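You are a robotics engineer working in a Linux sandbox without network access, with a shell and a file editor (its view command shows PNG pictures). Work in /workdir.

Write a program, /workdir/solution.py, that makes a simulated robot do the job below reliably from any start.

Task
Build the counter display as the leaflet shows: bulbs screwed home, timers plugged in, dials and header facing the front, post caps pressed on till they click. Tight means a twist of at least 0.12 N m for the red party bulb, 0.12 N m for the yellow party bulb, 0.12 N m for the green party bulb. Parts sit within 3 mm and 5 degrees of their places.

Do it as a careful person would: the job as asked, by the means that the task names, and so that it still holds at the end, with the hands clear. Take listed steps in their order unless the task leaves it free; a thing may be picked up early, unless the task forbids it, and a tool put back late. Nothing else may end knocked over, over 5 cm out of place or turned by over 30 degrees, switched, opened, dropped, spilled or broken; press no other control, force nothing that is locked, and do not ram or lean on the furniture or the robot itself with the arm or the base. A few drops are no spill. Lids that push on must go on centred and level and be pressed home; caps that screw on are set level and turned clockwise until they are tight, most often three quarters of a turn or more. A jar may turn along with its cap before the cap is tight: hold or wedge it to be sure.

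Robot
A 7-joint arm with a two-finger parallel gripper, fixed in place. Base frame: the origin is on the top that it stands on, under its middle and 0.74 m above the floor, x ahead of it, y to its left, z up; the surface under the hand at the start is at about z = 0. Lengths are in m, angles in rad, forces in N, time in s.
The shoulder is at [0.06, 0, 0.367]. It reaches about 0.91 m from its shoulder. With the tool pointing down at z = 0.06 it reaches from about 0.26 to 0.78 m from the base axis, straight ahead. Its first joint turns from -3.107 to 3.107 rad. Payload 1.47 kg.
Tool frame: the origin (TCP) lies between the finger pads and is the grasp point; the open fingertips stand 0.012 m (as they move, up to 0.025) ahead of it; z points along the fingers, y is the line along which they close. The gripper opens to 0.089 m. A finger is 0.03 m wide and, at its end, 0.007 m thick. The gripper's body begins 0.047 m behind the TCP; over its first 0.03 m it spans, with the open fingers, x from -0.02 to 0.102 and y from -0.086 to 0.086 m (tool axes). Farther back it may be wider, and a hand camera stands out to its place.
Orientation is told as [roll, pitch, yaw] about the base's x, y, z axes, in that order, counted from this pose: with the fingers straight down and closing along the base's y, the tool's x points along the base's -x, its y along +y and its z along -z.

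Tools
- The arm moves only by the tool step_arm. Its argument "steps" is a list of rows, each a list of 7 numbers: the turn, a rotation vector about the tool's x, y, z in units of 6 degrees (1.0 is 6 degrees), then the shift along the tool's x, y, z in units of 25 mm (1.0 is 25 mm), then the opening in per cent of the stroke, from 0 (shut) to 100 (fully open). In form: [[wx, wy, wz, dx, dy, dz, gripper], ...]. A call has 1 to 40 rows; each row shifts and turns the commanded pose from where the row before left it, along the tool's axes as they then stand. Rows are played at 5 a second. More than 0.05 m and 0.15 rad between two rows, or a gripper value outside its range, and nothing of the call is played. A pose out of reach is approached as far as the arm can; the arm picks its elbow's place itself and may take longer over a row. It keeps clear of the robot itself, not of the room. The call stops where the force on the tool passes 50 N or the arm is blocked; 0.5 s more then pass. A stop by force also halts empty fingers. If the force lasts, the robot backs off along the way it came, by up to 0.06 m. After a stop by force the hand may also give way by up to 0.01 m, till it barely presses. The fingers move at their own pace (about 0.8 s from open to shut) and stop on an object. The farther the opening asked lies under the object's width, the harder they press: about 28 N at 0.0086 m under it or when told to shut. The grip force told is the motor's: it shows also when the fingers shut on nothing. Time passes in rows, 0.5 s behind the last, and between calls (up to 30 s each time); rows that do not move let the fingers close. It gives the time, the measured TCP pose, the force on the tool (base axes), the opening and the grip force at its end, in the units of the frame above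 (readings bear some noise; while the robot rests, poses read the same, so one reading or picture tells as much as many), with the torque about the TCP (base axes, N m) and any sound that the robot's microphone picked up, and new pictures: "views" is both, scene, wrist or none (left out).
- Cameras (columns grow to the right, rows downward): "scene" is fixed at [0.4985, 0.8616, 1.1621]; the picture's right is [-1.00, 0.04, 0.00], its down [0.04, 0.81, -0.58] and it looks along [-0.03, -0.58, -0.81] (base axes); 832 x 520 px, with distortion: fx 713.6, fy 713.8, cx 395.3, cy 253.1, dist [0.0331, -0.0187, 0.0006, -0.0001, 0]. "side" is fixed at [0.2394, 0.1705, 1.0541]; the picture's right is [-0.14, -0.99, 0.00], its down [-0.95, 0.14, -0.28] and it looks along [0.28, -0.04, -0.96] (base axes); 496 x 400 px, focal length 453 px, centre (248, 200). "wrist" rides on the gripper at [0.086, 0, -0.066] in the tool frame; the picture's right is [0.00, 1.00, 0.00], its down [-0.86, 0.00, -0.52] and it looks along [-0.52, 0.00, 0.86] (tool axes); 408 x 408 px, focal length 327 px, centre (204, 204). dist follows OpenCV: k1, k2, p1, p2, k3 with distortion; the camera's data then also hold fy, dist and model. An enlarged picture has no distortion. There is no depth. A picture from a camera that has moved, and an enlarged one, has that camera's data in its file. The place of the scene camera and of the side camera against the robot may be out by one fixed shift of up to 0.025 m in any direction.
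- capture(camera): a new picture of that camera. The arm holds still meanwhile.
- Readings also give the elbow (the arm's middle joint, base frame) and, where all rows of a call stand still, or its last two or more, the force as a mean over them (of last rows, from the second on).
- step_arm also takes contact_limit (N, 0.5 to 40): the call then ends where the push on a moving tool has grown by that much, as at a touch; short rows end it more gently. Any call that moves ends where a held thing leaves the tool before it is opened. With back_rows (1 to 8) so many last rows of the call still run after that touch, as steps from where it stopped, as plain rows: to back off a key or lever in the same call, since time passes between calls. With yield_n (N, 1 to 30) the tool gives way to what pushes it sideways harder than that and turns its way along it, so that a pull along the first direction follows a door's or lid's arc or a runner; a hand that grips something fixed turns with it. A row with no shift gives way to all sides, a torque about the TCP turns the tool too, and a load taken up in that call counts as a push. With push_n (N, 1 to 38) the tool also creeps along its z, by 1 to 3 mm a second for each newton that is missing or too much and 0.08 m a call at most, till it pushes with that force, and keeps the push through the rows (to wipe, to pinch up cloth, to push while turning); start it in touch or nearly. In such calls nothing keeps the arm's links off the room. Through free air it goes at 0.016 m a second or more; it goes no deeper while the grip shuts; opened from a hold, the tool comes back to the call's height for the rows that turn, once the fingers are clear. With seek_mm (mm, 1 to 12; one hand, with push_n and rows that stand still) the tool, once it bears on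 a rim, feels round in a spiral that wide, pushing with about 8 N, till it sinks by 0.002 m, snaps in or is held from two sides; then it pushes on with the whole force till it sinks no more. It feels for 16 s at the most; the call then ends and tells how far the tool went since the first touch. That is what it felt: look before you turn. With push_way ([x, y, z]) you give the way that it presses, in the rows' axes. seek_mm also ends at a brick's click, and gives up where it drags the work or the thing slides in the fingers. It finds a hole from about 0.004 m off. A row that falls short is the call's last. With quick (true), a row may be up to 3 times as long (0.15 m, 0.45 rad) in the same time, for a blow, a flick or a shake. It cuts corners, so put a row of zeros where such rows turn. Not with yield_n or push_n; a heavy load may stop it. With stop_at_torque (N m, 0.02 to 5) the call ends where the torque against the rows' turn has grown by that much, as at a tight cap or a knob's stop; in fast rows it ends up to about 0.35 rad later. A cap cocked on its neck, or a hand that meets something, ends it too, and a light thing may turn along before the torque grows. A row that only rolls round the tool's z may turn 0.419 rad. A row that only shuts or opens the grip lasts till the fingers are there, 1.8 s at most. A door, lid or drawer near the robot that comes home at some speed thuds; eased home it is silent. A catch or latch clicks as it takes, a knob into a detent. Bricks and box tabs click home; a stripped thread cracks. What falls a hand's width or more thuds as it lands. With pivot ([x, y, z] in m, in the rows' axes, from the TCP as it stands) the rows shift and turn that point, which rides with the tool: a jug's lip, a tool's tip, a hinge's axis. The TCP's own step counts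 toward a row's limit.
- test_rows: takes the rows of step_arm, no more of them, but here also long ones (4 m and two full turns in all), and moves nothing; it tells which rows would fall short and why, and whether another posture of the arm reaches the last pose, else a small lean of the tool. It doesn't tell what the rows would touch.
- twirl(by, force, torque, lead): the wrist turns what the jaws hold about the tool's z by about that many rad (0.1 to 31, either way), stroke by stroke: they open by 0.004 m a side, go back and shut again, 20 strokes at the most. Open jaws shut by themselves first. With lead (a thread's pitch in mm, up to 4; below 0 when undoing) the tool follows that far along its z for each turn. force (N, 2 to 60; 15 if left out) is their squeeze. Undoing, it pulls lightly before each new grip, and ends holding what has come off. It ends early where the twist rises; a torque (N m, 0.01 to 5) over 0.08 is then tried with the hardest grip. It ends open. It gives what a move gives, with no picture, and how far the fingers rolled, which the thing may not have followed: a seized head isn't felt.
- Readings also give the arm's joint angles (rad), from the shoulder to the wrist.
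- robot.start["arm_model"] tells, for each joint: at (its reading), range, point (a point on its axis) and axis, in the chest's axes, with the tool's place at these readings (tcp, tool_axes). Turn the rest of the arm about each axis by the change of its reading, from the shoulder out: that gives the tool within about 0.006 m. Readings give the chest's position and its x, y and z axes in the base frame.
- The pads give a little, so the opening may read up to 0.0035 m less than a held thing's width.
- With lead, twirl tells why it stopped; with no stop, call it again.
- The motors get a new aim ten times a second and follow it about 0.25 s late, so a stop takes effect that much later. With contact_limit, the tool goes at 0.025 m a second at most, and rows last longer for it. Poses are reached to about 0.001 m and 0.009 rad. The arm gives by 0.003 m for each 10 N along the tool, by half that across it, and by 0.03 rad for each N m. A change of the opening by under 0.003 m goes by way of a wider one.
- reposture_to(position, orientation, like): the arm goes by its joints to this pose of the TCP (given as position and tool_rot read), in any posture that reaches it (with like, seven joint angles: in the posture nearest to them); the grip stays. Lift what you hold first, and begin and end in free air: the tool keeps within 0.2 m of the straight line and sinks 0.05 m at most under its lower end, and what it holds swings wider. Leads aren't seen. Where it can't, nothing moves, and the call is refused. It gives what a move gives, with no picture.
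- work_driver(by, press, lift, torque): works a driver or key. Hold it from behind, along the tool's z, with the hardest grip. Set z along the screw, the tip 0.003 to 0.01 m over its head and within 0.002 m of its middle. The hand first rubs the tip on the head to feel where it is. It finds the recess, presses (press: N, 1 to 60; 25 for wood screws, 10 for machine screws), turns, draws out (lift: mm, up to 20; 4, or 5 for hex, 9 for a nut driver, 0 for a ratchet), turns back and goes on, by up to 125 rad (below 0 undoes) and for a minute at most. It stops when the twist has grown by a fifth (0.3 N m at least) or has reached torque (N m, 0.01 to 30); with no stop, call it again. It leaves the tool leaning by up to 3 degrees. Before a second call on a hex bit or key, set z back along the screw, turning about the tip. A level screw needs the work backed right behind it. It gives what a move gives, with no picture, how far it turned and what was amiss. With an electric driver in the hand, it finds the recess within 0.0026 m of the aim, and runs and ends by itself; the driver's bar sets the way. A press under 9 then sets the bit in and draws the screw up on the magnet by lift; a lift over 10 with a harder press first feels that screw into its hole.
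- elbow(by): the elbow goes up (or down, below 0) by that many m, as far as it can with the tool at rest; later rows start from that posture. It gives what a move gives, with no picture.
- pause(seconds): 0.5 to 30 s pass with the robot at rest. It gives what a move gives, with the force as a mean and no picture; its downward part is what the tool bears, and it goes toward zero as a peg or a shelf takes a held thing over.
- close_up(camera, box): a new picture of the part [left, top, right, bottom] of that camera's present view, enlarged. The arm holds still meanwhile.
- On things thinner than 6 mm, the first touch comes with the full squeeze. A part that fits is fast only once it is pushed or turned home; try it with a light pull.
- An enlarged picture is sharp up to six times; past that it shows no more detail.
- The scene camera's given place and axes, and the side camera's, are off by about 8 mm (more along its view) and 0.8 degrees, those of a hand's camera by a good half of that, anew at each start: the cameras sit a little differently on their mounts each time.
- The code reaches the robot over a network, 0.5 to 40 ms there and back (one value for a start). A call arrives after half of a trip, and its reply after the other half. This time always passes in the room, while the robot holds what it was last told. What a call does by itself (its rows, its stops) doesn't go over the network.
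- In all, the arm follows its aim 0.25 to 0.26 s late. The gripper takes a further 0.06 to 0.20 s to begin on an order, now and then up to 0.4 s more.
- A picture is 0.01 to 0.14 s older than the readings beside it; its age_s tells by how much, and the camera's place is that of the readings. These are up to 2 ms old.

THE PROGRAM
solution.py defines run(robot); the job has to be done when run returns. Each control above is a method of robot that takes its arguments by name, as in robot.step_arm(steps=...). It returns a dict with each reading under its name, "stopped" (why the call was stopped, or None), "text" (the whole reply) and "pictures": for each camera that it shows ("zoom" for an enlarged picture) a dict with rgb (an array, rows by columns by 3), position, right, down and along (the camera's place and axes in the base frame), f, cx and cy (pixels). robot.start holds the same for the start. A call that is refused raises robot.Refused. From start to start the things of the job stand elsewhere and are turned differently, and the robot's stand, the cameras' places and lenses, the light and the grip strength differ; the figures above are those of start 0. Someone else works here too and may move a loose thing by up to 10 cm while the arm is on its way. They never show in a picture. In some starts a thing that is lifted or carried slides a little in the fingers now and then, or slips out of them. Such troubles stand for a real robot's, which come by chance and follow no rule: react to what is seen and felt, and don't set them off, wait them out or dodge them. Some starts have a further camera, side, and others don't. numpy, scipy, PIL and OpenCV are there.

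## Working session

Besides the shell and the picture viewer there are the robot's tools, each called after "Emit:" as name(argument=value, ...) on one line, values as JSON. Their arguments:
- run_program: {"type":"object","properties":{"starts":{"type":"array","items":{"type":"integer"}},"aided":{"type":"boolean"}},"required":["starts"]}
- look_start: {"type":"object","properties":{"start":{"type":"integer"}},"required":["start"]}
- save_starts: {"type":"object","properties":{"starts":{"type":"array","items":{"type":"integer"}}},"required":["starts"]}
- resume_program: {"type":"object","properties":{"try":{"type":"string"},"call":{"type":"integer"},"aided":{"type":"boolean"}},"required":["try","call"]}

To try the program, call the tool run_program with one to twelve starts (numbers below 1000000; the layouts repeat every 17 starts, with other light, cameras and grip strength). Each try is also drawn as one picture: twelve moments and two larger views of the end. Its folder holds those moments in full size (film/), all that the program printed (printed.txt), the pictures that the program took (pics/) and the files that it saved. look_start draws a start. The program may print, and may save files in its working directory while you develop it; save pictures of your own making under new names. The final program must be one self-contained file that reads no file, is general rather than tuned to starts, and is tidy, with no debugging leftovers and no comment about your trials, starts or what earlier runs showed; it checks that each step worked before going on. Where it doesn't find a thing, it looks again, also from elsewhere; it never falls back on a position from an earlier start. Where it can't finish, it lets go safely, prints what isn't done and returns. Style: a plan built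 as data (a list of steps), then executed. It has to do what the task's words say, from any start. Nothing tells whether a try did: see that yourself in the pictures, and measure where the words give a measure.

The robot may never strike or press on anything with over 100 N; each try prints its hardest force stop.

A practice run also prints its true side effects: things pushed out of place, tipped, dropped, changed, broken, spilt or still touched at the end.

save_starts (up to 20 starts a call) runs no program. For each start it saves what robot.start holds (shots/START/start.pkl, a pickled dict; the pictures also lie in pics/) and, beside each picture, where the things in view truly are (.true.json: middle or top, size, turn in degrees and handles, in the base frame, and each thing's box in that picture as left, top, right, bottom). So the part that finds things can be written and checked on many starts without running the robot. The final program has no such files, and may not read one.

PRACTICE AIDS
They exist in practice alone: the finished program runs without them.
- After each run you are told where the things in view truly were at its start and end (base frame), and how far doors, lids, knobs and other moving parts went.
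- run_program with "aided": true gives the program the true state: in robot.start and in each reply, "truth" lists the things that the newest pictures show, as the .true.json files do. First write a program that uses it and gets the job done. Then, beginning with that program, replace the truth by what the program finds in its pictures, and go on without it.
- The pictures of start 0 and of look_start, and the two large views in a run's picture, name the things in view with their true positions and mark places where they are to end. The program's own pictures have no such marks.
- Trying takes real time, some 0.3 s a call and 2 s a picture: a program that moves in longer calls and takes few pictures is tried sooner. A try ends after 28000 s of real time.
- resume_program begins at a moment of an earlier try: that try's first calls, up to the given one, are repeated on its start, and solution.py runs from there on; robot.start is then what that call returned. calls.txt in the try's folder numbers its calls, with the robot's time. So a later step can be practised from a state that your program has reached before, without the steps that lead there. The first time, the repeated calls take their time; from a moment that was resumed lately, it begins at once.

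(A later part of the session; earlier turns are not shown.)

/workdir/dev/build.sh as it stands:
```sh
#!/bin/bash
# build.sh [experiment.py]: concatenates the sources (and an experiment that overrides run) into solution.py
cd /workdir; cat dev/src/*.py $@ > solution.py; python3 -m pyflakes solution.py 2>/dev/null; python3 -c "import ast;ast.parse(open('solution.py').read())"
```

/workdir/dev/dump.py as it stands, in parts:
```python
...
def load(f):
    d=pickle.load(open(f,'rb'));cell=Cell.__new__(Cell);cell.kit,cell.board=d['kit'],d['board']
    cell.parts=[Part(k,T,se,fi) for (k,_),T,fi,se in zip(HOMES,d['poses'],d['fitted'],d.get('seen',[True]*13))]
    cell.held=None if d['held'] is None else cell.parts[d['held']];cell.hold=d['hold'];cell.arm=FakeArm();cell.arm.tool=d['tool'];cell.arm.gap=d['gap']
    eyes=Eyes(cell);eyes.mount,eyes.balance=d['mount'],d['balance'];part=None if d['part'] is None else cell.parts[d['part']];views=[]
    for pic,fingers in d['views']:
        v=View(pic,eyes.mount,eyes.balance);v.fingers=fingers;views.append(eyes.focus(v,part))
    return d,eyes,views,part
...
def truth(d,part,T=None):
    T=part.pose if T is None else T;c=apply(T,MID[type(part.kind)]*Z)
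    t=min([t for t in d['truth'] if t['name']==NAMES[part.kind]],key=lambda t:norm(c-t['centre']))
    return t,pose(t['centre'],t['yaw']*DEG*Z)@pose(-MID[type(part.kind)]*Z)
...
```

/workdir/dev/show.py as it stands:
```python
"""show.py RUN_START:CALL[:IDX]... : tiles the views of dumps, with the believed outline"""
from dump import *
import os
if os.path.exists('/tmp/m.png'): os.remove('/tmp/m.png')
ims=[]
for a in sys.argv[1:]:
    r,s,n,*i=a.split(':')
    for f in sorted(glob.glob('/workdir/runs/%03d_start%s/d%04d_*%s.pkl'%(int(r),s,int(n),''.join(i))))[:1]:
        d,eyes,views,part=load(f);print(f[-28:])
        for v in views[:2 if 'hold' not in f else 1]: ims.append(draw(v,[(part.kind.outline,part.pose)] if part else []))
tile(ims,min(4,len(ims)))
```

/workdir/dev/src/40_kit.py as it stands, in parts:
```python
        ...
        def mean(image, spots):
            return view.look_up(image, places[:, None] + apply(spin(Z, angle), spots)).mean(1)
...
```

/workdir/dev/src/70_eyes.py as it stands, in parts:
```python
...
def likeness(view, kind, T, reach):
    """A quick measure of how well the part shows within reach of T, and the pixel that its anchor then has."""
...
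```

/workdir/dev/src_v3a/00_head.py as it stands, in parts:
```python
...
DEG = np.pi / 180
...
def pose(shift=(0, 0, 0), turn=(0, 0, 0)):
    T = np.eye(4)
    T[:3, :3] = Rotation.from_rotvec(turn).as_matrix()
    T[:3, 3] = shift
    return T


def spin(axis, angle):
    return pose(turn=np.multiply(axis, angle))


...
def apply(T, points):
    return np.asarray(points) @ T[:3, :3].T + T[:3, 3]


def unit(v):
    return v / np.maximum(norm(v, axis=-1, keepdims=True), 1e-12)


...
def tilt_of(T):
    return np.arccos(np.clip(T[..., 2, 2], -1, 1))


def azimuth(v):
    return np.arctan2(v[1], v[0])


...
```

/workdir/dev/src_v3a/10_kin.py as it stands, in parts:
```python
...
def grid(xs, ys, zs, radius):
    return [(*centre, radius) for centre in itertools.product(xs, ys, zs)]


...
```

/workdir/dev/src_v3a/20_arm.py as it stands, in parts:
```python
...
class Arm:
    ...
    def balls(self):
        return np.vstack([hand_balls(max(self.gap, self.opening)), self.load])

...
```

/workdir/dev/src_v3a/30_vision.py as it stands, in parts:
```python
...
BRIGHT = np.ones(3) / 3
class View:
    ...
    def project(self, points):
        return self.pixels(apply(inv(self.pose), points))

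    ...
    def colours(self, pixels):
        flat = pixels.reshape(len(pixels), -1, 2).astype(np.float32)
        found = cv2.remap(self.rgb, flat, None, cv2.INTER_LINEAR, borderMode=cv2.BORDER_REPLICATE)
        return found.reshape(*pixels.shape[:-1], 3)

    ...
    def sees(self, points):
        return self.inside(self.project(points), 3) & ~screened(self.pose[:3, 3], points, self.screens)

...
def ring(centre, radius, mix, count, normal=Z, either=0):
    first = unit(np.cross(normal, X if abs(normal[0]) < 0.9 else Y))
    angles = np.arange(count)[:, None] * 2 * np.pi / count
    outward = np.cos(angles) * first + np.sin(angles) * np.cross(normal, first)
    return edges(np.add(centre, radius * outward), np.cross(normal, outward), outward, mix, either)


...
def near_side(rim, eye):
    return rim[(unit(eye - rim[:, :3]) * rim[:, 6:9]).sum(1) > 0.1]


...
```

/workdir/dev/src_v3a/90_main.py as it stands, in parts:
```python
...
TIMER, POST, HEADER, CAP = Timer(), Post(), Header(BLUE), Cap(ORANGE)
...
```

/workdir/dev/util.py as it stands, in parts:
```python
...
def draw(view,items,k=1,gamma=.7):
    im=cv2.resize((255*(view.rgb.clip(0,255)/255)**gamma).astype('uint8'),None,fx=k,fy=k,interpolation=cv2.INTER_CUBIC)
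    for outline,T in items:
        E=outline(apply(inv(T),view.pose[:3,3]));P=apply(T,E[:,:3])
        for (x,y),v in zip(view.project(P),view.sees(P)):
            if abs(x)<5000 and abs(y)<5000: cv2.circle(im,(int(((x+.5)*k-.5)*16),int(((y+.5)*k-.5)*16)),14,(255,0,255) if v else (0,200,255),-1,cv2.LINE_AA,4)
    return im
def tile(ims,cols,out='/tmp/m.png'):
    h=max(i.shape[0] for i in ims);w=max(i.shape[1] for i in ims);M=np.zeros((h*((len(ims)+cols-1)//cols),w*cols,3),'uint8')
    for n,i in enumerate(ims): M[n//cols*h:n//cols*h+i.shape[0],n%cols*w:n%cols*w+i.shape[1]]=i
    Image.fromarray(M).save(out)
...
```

```bash
cd /workdir && sed -n '/left post call/,/hold 56/p' runs/022_start14/printed.txt | sed 's/  */ /g' | cut -c1-140 | tail -7; python3 dev/brief.py 22:0 22:2 | cut -c1-140 | grep -v "^  *File\|\^\^\|r=_\|self.note"
```

```text
stand up the left post: the part has left the fingers
 spot 39 grooved post False err [ -0.4 -0.1 101.4] yaw 3 tilt 0.2/0 sup 0.64 n 23
 study 43 grooved post True err [-0.7 0.5 -0.6] yaw -1 tilt 0.2/0 sup 0.92 n 183
 find 39 grooved post True err [-0.7 0.5 -0.6] yaw -1 tilt 0.2/0 cpu 29.7
 choose 45 lean 0 seat 0 roll 0 w 16 
 spot 49 grooved post True err [ 0.2 0.1 -0.7] yaw -1 tilt 0.2/0 sup 0.99 n 87
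 hold 56 foot shift [-2.8 -0.1 -3. ] turn [ 0.1 -3.8 0. ] err [-1.4 0.2 18.9] yaw 0 tilt 3.9/0 sup 0.59 n 62
##### /workdir/runs/022_start0
('timer', 'green bulb')
== screw in the green bulb call 13 t=45
 DROP 23 at [189. 64. 110.]
 ~moved 24 t=76 green bulb [190. 63. 150.] -> [224. 92. 26.] yaw -126.0 -36.0 tilt 73 tcp [189. 64. 169.]
screw in the green bulb: the part has left the fingers
 spot 28 green bulb False err [-35.3 -28.1 123.1] yaw - tilt 0.3/73 sup 0.23 n 22
 spot 45 red bulb True err [ 0.1 -1.2 -2.4] yaw - tilt 0.0/0 sup 1.00 n 48
 spot 45 green bulb True err [-0.3 -2.8 -5.5] yaw - tilt 72.0/73 sup 0.84 n 81
screw in the green bulb: the hand met something on its way to the part
 choose 47 lean 1 seat 73 roll 0 w 45 stopover [126. 108. 15.] tilt 73
 touch 57 foot [125.2 108.3 14.6] goal [126.2 108. 4.7] F [-0.4 0.1 0.2]
 confirm 114 True views 1 0.84 err [ 0.5 0.1 -1.7] yaw - tilt 2.2/0 true off [0.9 0.6 0.5] sup 0.94 n 65
== plug in the left timer call 114 t=258
 DROP 125 at [ 91. 158. 151.]
 ~moved 126 t=285 dial timer [ 91. 158. 180.] -> [ 91. 147. 35.] yaw -135.0 -137.0 tilt 24 tcp [ 92. 157. 197.]
plug in the left timer: the part has left the fingers
 spot 130 dial timer False err [ 0.8 11.3 144. ] yaw 2 tilt 0.6/24 sup 0.40 n 18
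 study 134 dial timer False err [ -6.6 117.7 2.3] yaw 22 tilt 87.4/24 sup 0.27 n 49
== plug in the right timer call 166 t=402
 ~moved 170 reposture_to t=410 dial timer [360. 16. 40.] -> [317. 14. 37.] yaw -135.0 -143.0 tilt 8 tcp [361. 20. 115.]
 spot 171 dial timer False err [43. 2.6 2.2] yaw 9 tilt 1.0/11 sup 0.25 n 25
 ~moved 172 reposture_to t=428 dial timer [317. 13. 37.] -> [316. 7. 35.] yaw -143.0 -143.0 tilt 24 tcp [301. 39. 160.]
 study 175 dial timer False err [ 6.1 49. 0.4] yaw -147 tilt 83.5/24 sup 0.15 n 26
 study 179 dial timer False err [ 11.5 -41.9 1.3] yaw -59 tilt 53.9/24 sup 0.17 n 30
 DROP 196 at [237. 12. 114.]
 ~moved 197 t=528 yellow bulb [245. -20. 48.] -> [247. -24. 48.] yaw -135.0 -127.0 tilt 11 tcp [240. 34. 170.]
 ~moved 197 t=528 dial timer [-149. -21. 66.] -> [211. 29. 58.] yaw -135.0 -91.0 tilt 90 tcp [240. 34. 170.]
 ~moved 197 t=528 dial timer [237. 7. 141.] -> [-149. -21. 66.] yaw -140.0 -135.0 tilt 0 tcp [240. 34. 170.]
plug in the right timer: the part has left the fingers
 spot 201 dial timer False err [ 25.7 -23.3 83. ] yaw -49 tilt 12.2/90 sup 0.27 n 27
 study 205 dial timer False err [-34.5 14.1 -27.8] yaw 137 tilt 176.2/90 sup 0.24 n 26
 study 209 dial timer False err [-15.4 0.5 -4.5] yaw -42 tilt 89.6/90 sup 0.24 n 37
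plug in the right timer: it is nowhere to be seen
plug in the right timer: it is nowhere to be seen
   (57 failed looks)
Traceback (most recent call last):
<run_path>.Runaway
 NOT DONE ['plug in the right timer'] ['Runaway()'] calls 333 real 2017 cpu 907 pics 102
##### /workdir/runs/022_start2
('timer', 'green bulb')
== screw in the green bulb call 19 t=71
 DROP 33 at [103. 31. 133.]
 ~moved 34 t=104 green bulb [102. 30. 174.] -> [267. 28. 26.] yaw -67.0 -168.0 tilt 73 tcp [102. 32. 193.]
screw in the green bulb: the part has left the fingers
 spot 38 green bulb False err [-163.8 2.4 146.4] yaw - tilt 0.6/73 sup 0.27 n 22
 study 44 green bulb False err [ 4.5 -4.3 -5.3] yaw - tilt 73.0/73 sup 0.25 n 42
 study 50 green bulb False err [-8. 17.3 -8.1] yaw - tilt 75.5/73 sup 0.19 n 24
   (14 failed looks)
 spot 79 yellow bulb True err [-1.9 -0.5 -7.1] yaw - tilt 0.0/0 sup 0.98 n 47
 spot 79 green bulb False err [ 2. 0.9 -0.7] yaw - tilt 69.7/73 sup 0.73 n 66
 spot 79 dial timer True err [ 0.8 -0.4 -2.3] yaw 0 tilt 0.3/0 sup 1.00 n 94
 spot 79 green bulb False err [ 2. 0.9 -0.7] yaw - tilt 69.7/73 sup 0.73 n 66
 study 85 green bulb False err [-0.6 0.6 -7.2] yaw - tilt 67.2/73 sup 0.51 n 78
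 spot 87 green bulb True err [ 2.4 0.5 -7.1] yaw - tilt 74.0/73 sup 0.88 n 77
screw in the green bulb: the hand met something on its way to the part
 choose 89 lean 1 seat 73 roll 0 w 45 stopover [-187. 187. 15.] tilt 73
 spot 99 green bulb True err [ 1.4 0.9 -2.7] yaw - tilt 72.5/73 sup 0.87 n 46
 spot 104 yellow bulb True err [ 2.4 -1.8 -7.7] yaw - tilt 0.0/0 sup 1.00 n 48
 spot 104 green bulb True err [ 3.1 -0.3 -9.3] yaw - tilt 75.2/73 sup 0.89 n 85
 spot 104 dial timer True err [ 1.4 -0.8 -2.2] yaw 0 tilt 0.6/0 sup 0.92 n 93
screw in the green bulb: the hand met something on its way to the part
 spot 106 yellow bulb True err [ 2.3 -1.6 -7.5] yaw - tilt 0.0/0 sup 1.00 n 48
 spot 106 green bulb True err [ 3.3 -0.2 -10.1] yaw - tilt 75.2/73 sup 0.90 n 86
 spot 106 dial timer True err [ 1.3 -0.8 -2.4] yaw 0 tilt 0.8/0 sup 0.96 n 97
screw in the green bulb: there is no way to take hold of it
 spot 108 yellow bulb True err [ 2.3 -1.5 -6.9] yaw - tilt 0.0/0 sup 1.00 n 48
 spot 108 green bulb True err [ 3.3 -0.1 -9.1] yaw - tilt 75.1/73 sup 0.90 n 86
screw in the green bulb: there is no way to take hold of it
 choose 110 lean 9 seat 74 roll 0 w 45 stopover [127. 187. 15.] tilt 73
 spot 125 yellow bulb True err [-2. -0.7 -7.2] yaw - tilt 0.0/0 sup 1.00 n 48
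 spot 125 green bulb True err [-1. -0.3 -6.7] yaw - tilt 68.2/73 sup 0.74 n 67
 spot 125 dial timer True err [ 0.6 -0.6 -2.1] yaw 0 tilt 0.5/0 sup 1.00 n 91
screw in the green bulb: the hand met something on its way to the part
 spot 136 yellow bulb True err [-2.2 -0.9 -7.5] yaw - tilt 0.0/0 sup 0.96 n 46
 spot 136 green bulb False err [ 1.7 -1.3 -0.8] yaw - tilt 68.7/73 sup 0.80 n 73
 spot 136 dial timer True err [ 0.6 -0.6 -2.4] yaw 0 tilt 0.4/0 sup 1.00 n 92
 spot 136 green bulb False err [ 1.7 -1.3 -0.8] yaw - tilt 68.7/73 sup 0.80 n 73
 study 142 green bulb False err [-0.5 -0.4 -6.5] yaw - tilt 68.9/73 sup 0.62 n 106
 spot 144 green bulb True err [ 2.4 -0.3 -6.6] yaw - tilt 73.6/73 sup 0.88 n 77
screw in the green bulb: the hand met something on its way to the part
== plug in the left timer call 144 t=378
 DROP 154 at [ 81. 179. 119.]
 ~moved 155 t=410 dial timer [ 81. 179. 148.] -> [ 80. 191. 35.] yaw 98.0 96.0 tilt 24 tcp [ 81. 179. 172.]
plug in the left timer: the part has left the fingers
 spot 159 dial timer False err [ 1.6 -12.1 112.4] yaw 2 tilt 0.3/24 sup 0.29 n 30
 study 163 dial timer False err [ 0.9 45.2 -0.2] yaw -49 tilt 92.7/24 sup 0.28 n 50
== plug in the right timer call 189 t=512
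 ~moved 193 reposture_to t=520 red bulb [264. 169. 48.] -> [318. 132. 26.] yaw -33.0 87.0 tilt 73 tcp [361. 33. 113.]
 DROP 199 at [262. 18. 124.]
 ~moved 200 t=533 yellow bulb [245. -20. 48.] -> [242. -23. 48.] yaw -90.0 -91.0 tilt 11 tcp [261. 22. 169.]
 ~moved 200 t=533 green bulb [264. 27. 26.] -> [265. 34. 26.] yaw -168.0 -163.0 tilt 73 tcp [261. 22. 169.]
 ~moved 200 t=533 dial timer [-148. -22. 66.] -> [343. 15. 44.] yaw -90.0 179.0 tilt 132 tcp [261. 22. 169.]
 ~moved 200 t=533 dial timer [262. 19. 152.] -> [-148. -22. 66.] yaw -89.0 -90.0 tilt 0 tcp [261. 22. 169.]
plug in the right timer: the part has left the fingers
 spot 204 dial timer False err [-81.1 2.9 107.6] yaw 92 tilt 0.6/132 sup 0.15 n 15
 study 208 dial timer False err [-10.2 13.8 -0.7] yaw -177 tilt 54.6/132 sup 0.17 n 37
 study 212 dial timer False err [ 8.1 12.1 -3.1] yaw 8 tilt 54.0/132 sup 0.21 n 38
plug in the right timer: it is nowhere to be seen
   (55 failed looks)
Traceback (most recent call last):
<run_path>.Runaway
 NOT DONE ['screw in the green bulb', 'plug in the right timer'] ['Runaway()'] calls 353 real 2001 cpu 887 pics 119
```

```bash
cd /workdir/dev && bash build.sh && ls ../runs/022_start0/d02[0-2]* ../runs/022_start2/d02[0-1]* ../runs/022_start2/d00[348]* | xargs -n1 basename | tr '\n' ' '; python3 show.py 22:0:203 22:0:207 22:2:206 22:2:83
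```

```text
d0201_spot3.pkl d0203_study3.pkl d0207_study3.pkl d0211_spot3.pkl d0213_study3.pkl d0217_spot3.pkl d0219_study3.pkl d0223_study3.pkl d0227_spot3.pkl d0229_study3.pkl d0038_spot2.pkl d0041_study2.pkl d0046_spot2.pkl d0048_study2.pkl d0082_study2.pkl d0087_spot2.pkl d0204_spot3.pkl d0206_study3.pkl d0210_study3.pkl d0214_spot3.pkl d0216_study3.pkl /022_start0/d0203_study3.pkl
/022_start0/d0207_study3.pkl
/022_start2/d0206_study3.pkl
```

```bash
cd /workdir/dev && python3 show.py 22:0:203 22:0:207 22:2:206 22:2:82
```

```text
/022_start0/d0203_study3.pkl
/022_start0/d0207_study3.pkl
/022_start2/d0206_study3.pkl
/022_start2/d0082_study2.pkl
```

View /tmp/m.png

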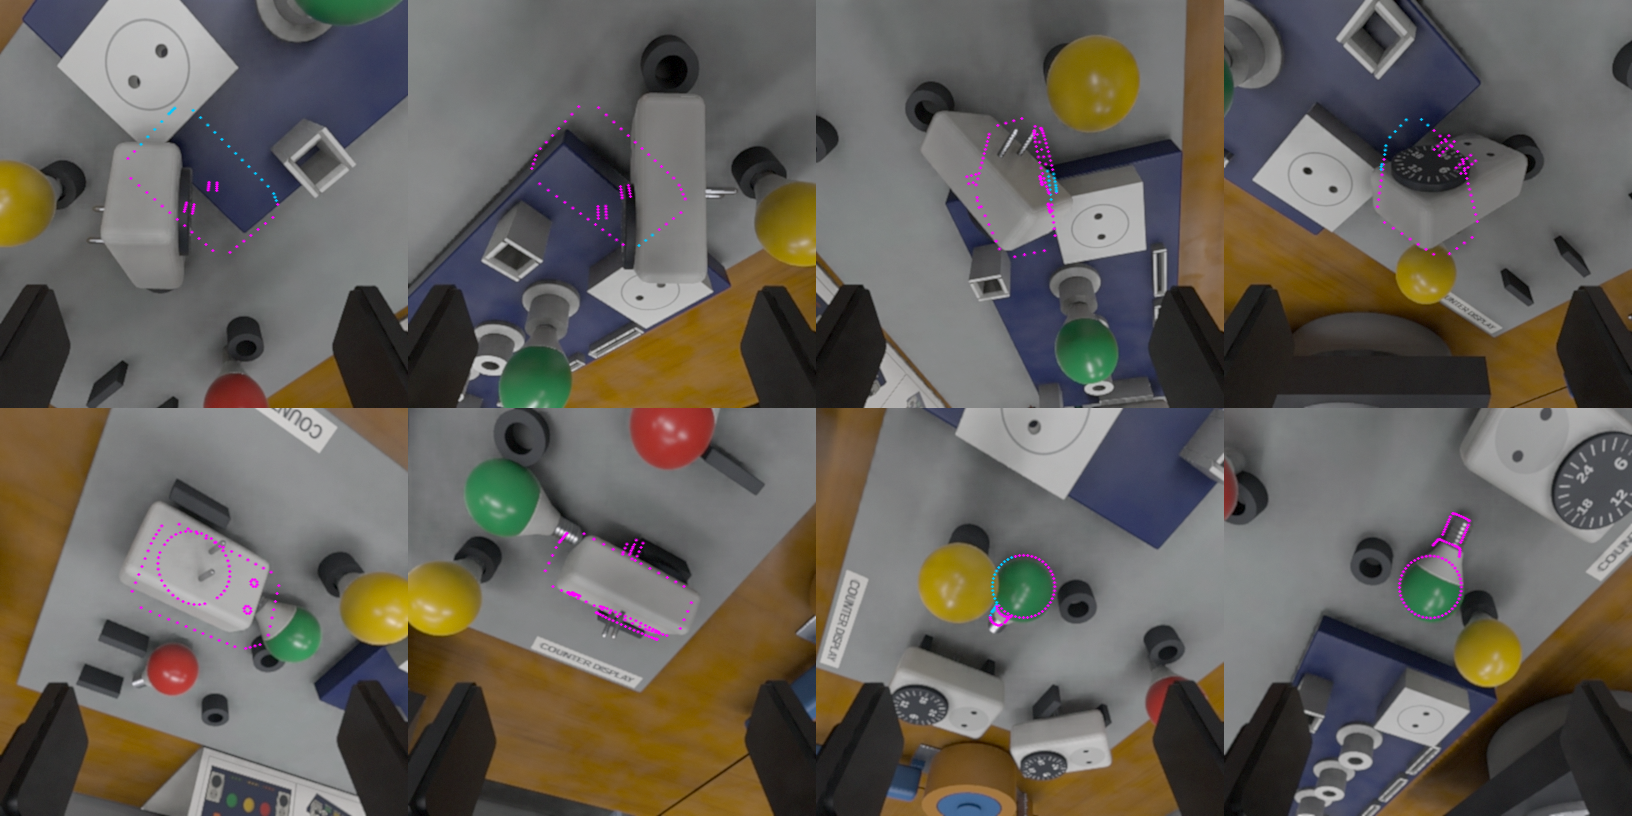

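```bash
cd /workdir/dev && ls ../runs/022_start14/d0{05,06,07,15,16,21,22,24}* ../runs/022_start6/d0{12,14,16,49,50}* | xargs -n1 basename | tr '\n' ' '; python3 show.py 22:14:55 22:14:78 22:14:156 22:14:215 22:14:224 22:14:247 22:6:146 22:6:490 22:6:503
```

```text
d0056_hold8.pkl d0059_hold8.pkl d0062_hold8.pkl d0065_hold8.pkl d0072_hold8.pkl d0079_hold8.pkl d0154_spot11.pkl d0157_study11.pkl d0166_spot11.pkl d0213_spot12.pkl d0216_study12.pkl d0224_spot12.pkl d0240_spot12.pkl d0248_hold12.pkl d0121_spot12.pkl d0124_study12.pkl d0146_spot12.pkl d0164_hold12.pkl d0167_hold12.pkl d0490_study11.pkl d0497_spot11.pkl d0504_hold11.pkl d0507_hold11.pkl 022_start14/d0224_spot12.pkl
/022_start6/d0146_spot12.pkl
022_start6/d0490_study11.pkl
```

```bash
cd /workdir/dev && cat > zoom.py <<'EOF'
"""zoom.py RUN:START:CALL... : crops round the part, enlarged"""
from dump import *
import os
if os.path.exists('/tmp/m.png'): os.remove('/tmp/m.png')
ims=[]
for a in sys.argv[1:]:
    r,s,n,*i=a.split(':')
    for f in sorted(glob.glob('/workdir/runs/%03d_start%s/d%04d_*%s.pkl'%(int(r),s,int(n),''.join(i))))[:1]:
        d,eyes,views,part=load(f);T=part.pose if 'hold' not in f else d['tool']@d['hold']
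        for v in views[:2 if 'hold' not in f else 1]:
            p=v.project(apply(T,part.kind.balls[:,:3]));c=p.mean(0);h=max(np.ptp(p,axis=0).max()*.6+38,45)
            im=draw(v,[(part.kind.outline,T)] if os.environ.get('O') else [],4);x,y=np.clip((c-h)*4,0,None).astype(int)
            ims.append(cv2.resize(im[y:y+int(8*h),x:x+int(8*h)],(260,260),interpolation=cv2.INTER_AREA))
tile(ims,min(6,len(ims)))
EOF
python3 zoom.py 22:14:56 22:14:79 22:14:157 22:14:216 22:14:224 22:14:240 22:14:248 22:6:146 22:6:490 22:6:504 22:6:124 22:14:166 22:6:164
```

```text
(no output)
```

View /tmp/m.png

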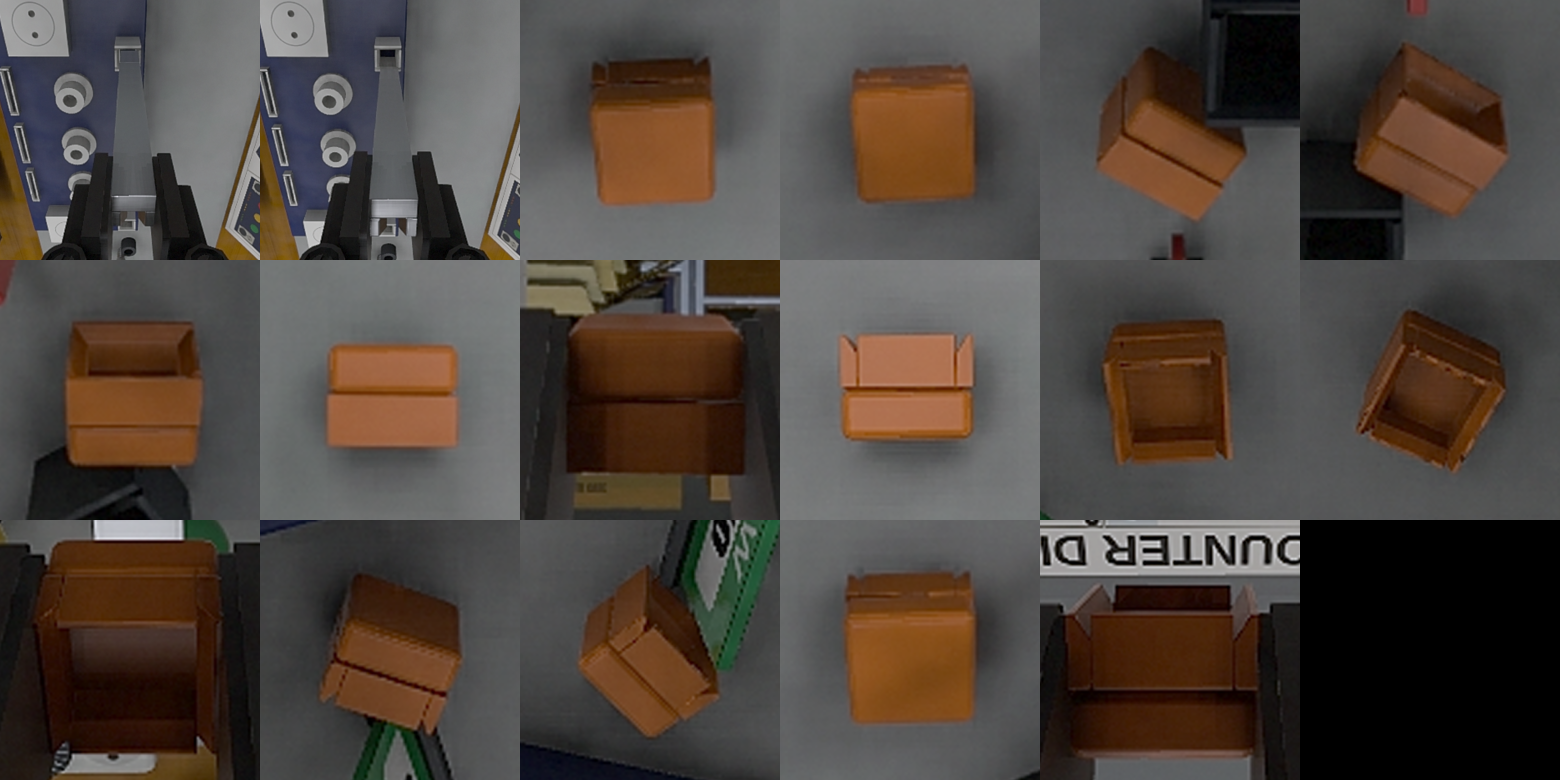

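```bash
cd /workdir/dev && cat > t_cap.py <<'EOF'
from dump import *
for f in sorted(glob.glob('/workdir/runs/02[02]_start*/d*_s*1[12].pkl'))[:400]:
    d,eyes,views,part=load(f);T=part.pose;t,G=truth(d,part)
    if norm(apply(T,.009*Z)-t['centre'])>.003 or abs(abs(90-tilt_of(T)/DEG)-abs(90-t['tilt']))>7: continue
    for v in views:
        slant=unit(apply(inv(T),v.pose[:3,3])-CAP.anchor)[2];span=np.linspace(-.008,.008,9)
        P=apply(T,np.array(grid(span,span,[.018*(slant>0)],0))[:,:3])
        if abs(slant)<.3 or v.sees(P).mean()<1: continue
        L=np.log(v.colours(v.project(P))[:,0]+5);A=np.c_[np.ones(81),P-P.mean(0)];res=L-A@np.linalg.lstsq(A,L,rcond=None)[0]
        print(f[17:-4].replace('_start',':'),'%d/%d'%(tilt_of(T)/DEG,t['tilt']),'sl %.2f'%slant,'d %.2f'%norm(v.pose[:3,3]-T[:3,3]),'std %.3f res %.3f'%(L.std(),res.std()))
EOF
python3 t_cap.py | awk '{print}' | sort -k10 -n | awk 'NR%2==0' | column -c 200
```

```text
bash: column: command not found
```

```bash
cd /workdir/dev && cat > t_bulb.py <<'EOF'
from dump import *
ims=[]
for f in sorted(glob.glob('/workdir/runs/022_start[02]/d*_study2.pkl'))[:3]:
    d,eyes,views,part=load(f);t,G=truth(d,part);ax=part.pose[:3,2];h=azimuth(ax)
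    best=None
    for dh in np.arange(-180,180,6)*DEG:
        T=pose(t['centre'],(h+dh+np.pi/2)*Z)@spin(X,t['tilt']*DEG)@pose(-.0392*Z)
        s=sum(likeness(v,part.kind,T,.0012)[0] for v in views)
        if best is None or s>best[0]: best=s,T
    T=best[1]
    for v in views:
        c=v.project(apply(T,.04*Z));k=5;im=draw(v,[(part.kind.outline,T),(lambda e:near_side(ring(.046*Z,.0197,BRIGHT,30),e),T)],k);x,y=np.clip((c-70)*k,0,None).astype(int)
        ims.append(cv2.resize(im[y:y+140*k,x:x+140*k],(400,400),interpolation=cv2.INTER_AREA))
tile(ims[:4],4)
EOF
python3 t_bulb.py
```

```text
(no output)
```

View /tmp/m.png

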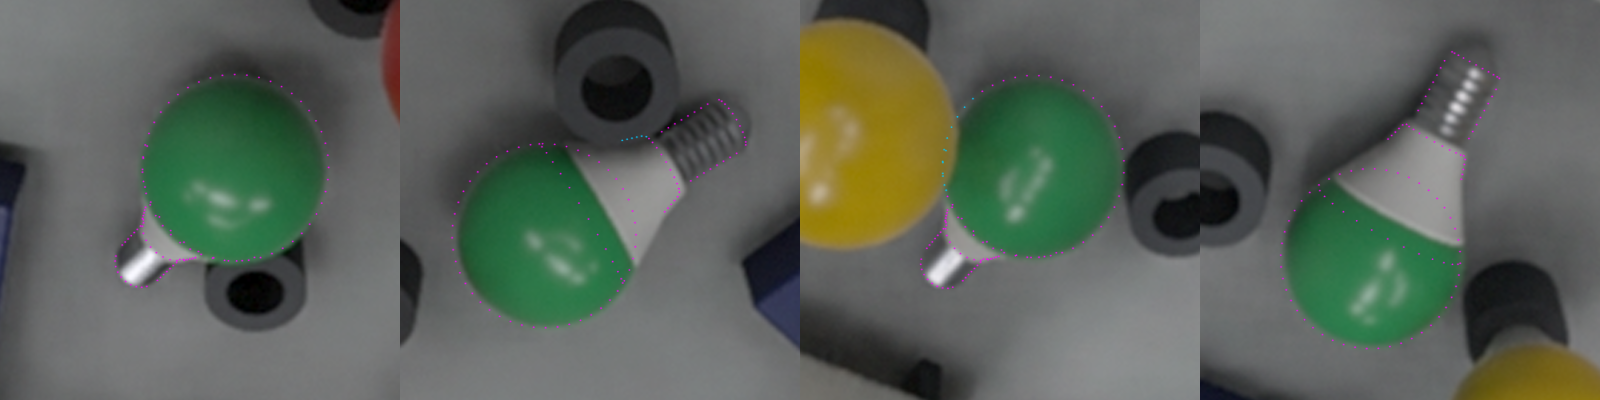

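```bash
cd /workdir/dev && python3 t_cap.py | sort -k10 -n | awk 'NR%2==0' | paste - - | cut -c1-170
```

```text
:3/d0013_spot12 0/0 sl 0.88 d 0.43 std 0.011 res 0.005	:7/d0013_spot12 0/0 sl 0.95 d 0.44 std 0.006 res 0.006
:14/d0014_spot12 0/0 sl 0.95 d 0.43 std 0.016 res 0.007	:14/d0589_spot11 1/0 sl 0.89 d 0.32 std 0.017 res 0.007
:3/d0013_spot12 0/0 sl 0.88 d 0.43 std 0.009 res 0.007	:14/d0585_spot11 1/0 sl 0.89 d 0.33 std 0.017 res 0.008
:14/d0587_spot11 1/0 sl 0.89 d 0.32 std 0.016 res 0.009	:13/d0436_spot12 2/0 sl 0.85 d 0.34 std 0.024 res 0.010
:14/d0144_spot11 0/0 sl 0.74 d 0.18 std 0.042 res 0.010	:3/d0013_spot11 0/0 sl 0.82 d 0.46 std 0.010 res 0.010
:6/d0017_study12 1/0 sl 0.97 d 0.19 std 0.023 res 0.010	:13/d0458_spot12 2/0 sl 0.88 d 0.19 std 0.028 res 0.011
:2/d0016_study12 3/0 sl 0.83 d 0.20 std 0.025 res 0.012	:13/d0434_spot11 0/0 sl 0.96 d 0.30 std 0.029 res 0.013
:2/d0016_study12 3/0 sl 0.83 d 0.20 std 0.029 res 0.013	:13/d0027_study12 2/0 sl 0.83 d 0.20 std 0.046 res 0.014
:6/d0111_spot12 1/0 sl 0.88 d 0.17 std 0.026 res 0.014	:13/d0436_spot11 0/0 sl 0.96 d 0.31 std 0.026 res 0.015
:14/d0017_study11 1/0 sl 0.85 d 0.19 std 0.045 res 0.015	:14/d0020_study11 0/0 sl 0.86 d 0.19 std 0.044 res 0.016
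:13/d0438_spot11 0/0 sl 0.96 d 0.31 std 0.028 res 0.017	:2/d0013_spot11 0/0 sl 0.91 d 0.46 std 0.018 res 0.017
:14/d0157_study11 0/0 sl 0.86 d 0.18 std 0.044 res 0.020	:13/d0452_spot11 0/0 sl 0.96 d 0.31 std 0.039 res 0.023
:6/d0293_study12 90/90 sl -0.45 d 0.17 std 0.118 res 0.023	:6/d0211_study12 90/90 sl -0.46 d 0.17 std 0.121 res 0.024
:6/d0427_study12 90/90 sl -0.45 d 0.17 std 0.124 res 0.024	:6/d0338_study12 90/90 sl -0.45 d 0.17 std 0.120 res 0.027
:6/d0380_study12 90/90 sl -0.46 d 0.17 std 0.124 res 0.030	:14/d0166_spot11 0/0 sl 0.87 d 0.17 std 0.068 res 0.044
:14/d0224_spot12 90/90 sl 0.49 d 0.17 std 0.176 res 0.088	:14/d0216_study12 90/90 sl 0.42 d 0.18 std 0.267 res 0.126
:6/d0293_study12 90/90 sl 0.44 d 0.18 std 0.230 res 0.132	:6/d0271_study12 91/90 sl 0.44 d 0.18 std 0.231 res 0.136
:6/d0427_study12 90/90 sl 0.43 d 0.18 std 0.214 res 0.139	:14/d0194_study12 0/180 sl 0.87 d 0.19 std 0.217 res 0.182
:6/d0497_spot11 1/180 sl 0.87 d 0.17 std 0.286 res 0.226	:6/d0406_spot12 85/90 sl 0.84 d 0.18 std 0.359 res 0.230
:14/d0194_study12 0/180 sl 0.86 d 0.19 std 0.288 res 0.255	:6/d0286_spot12 88/90 sl 0.84 d 0.18 std 0.426 res 0.260
:6/d0569_spot11 1/180 sl 0.87 d 0.17 std 0.345 res 0.275	:6/d0225_spot12 90/90 sl 0.84 d 0.18 std 0.480 res 0.322
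```

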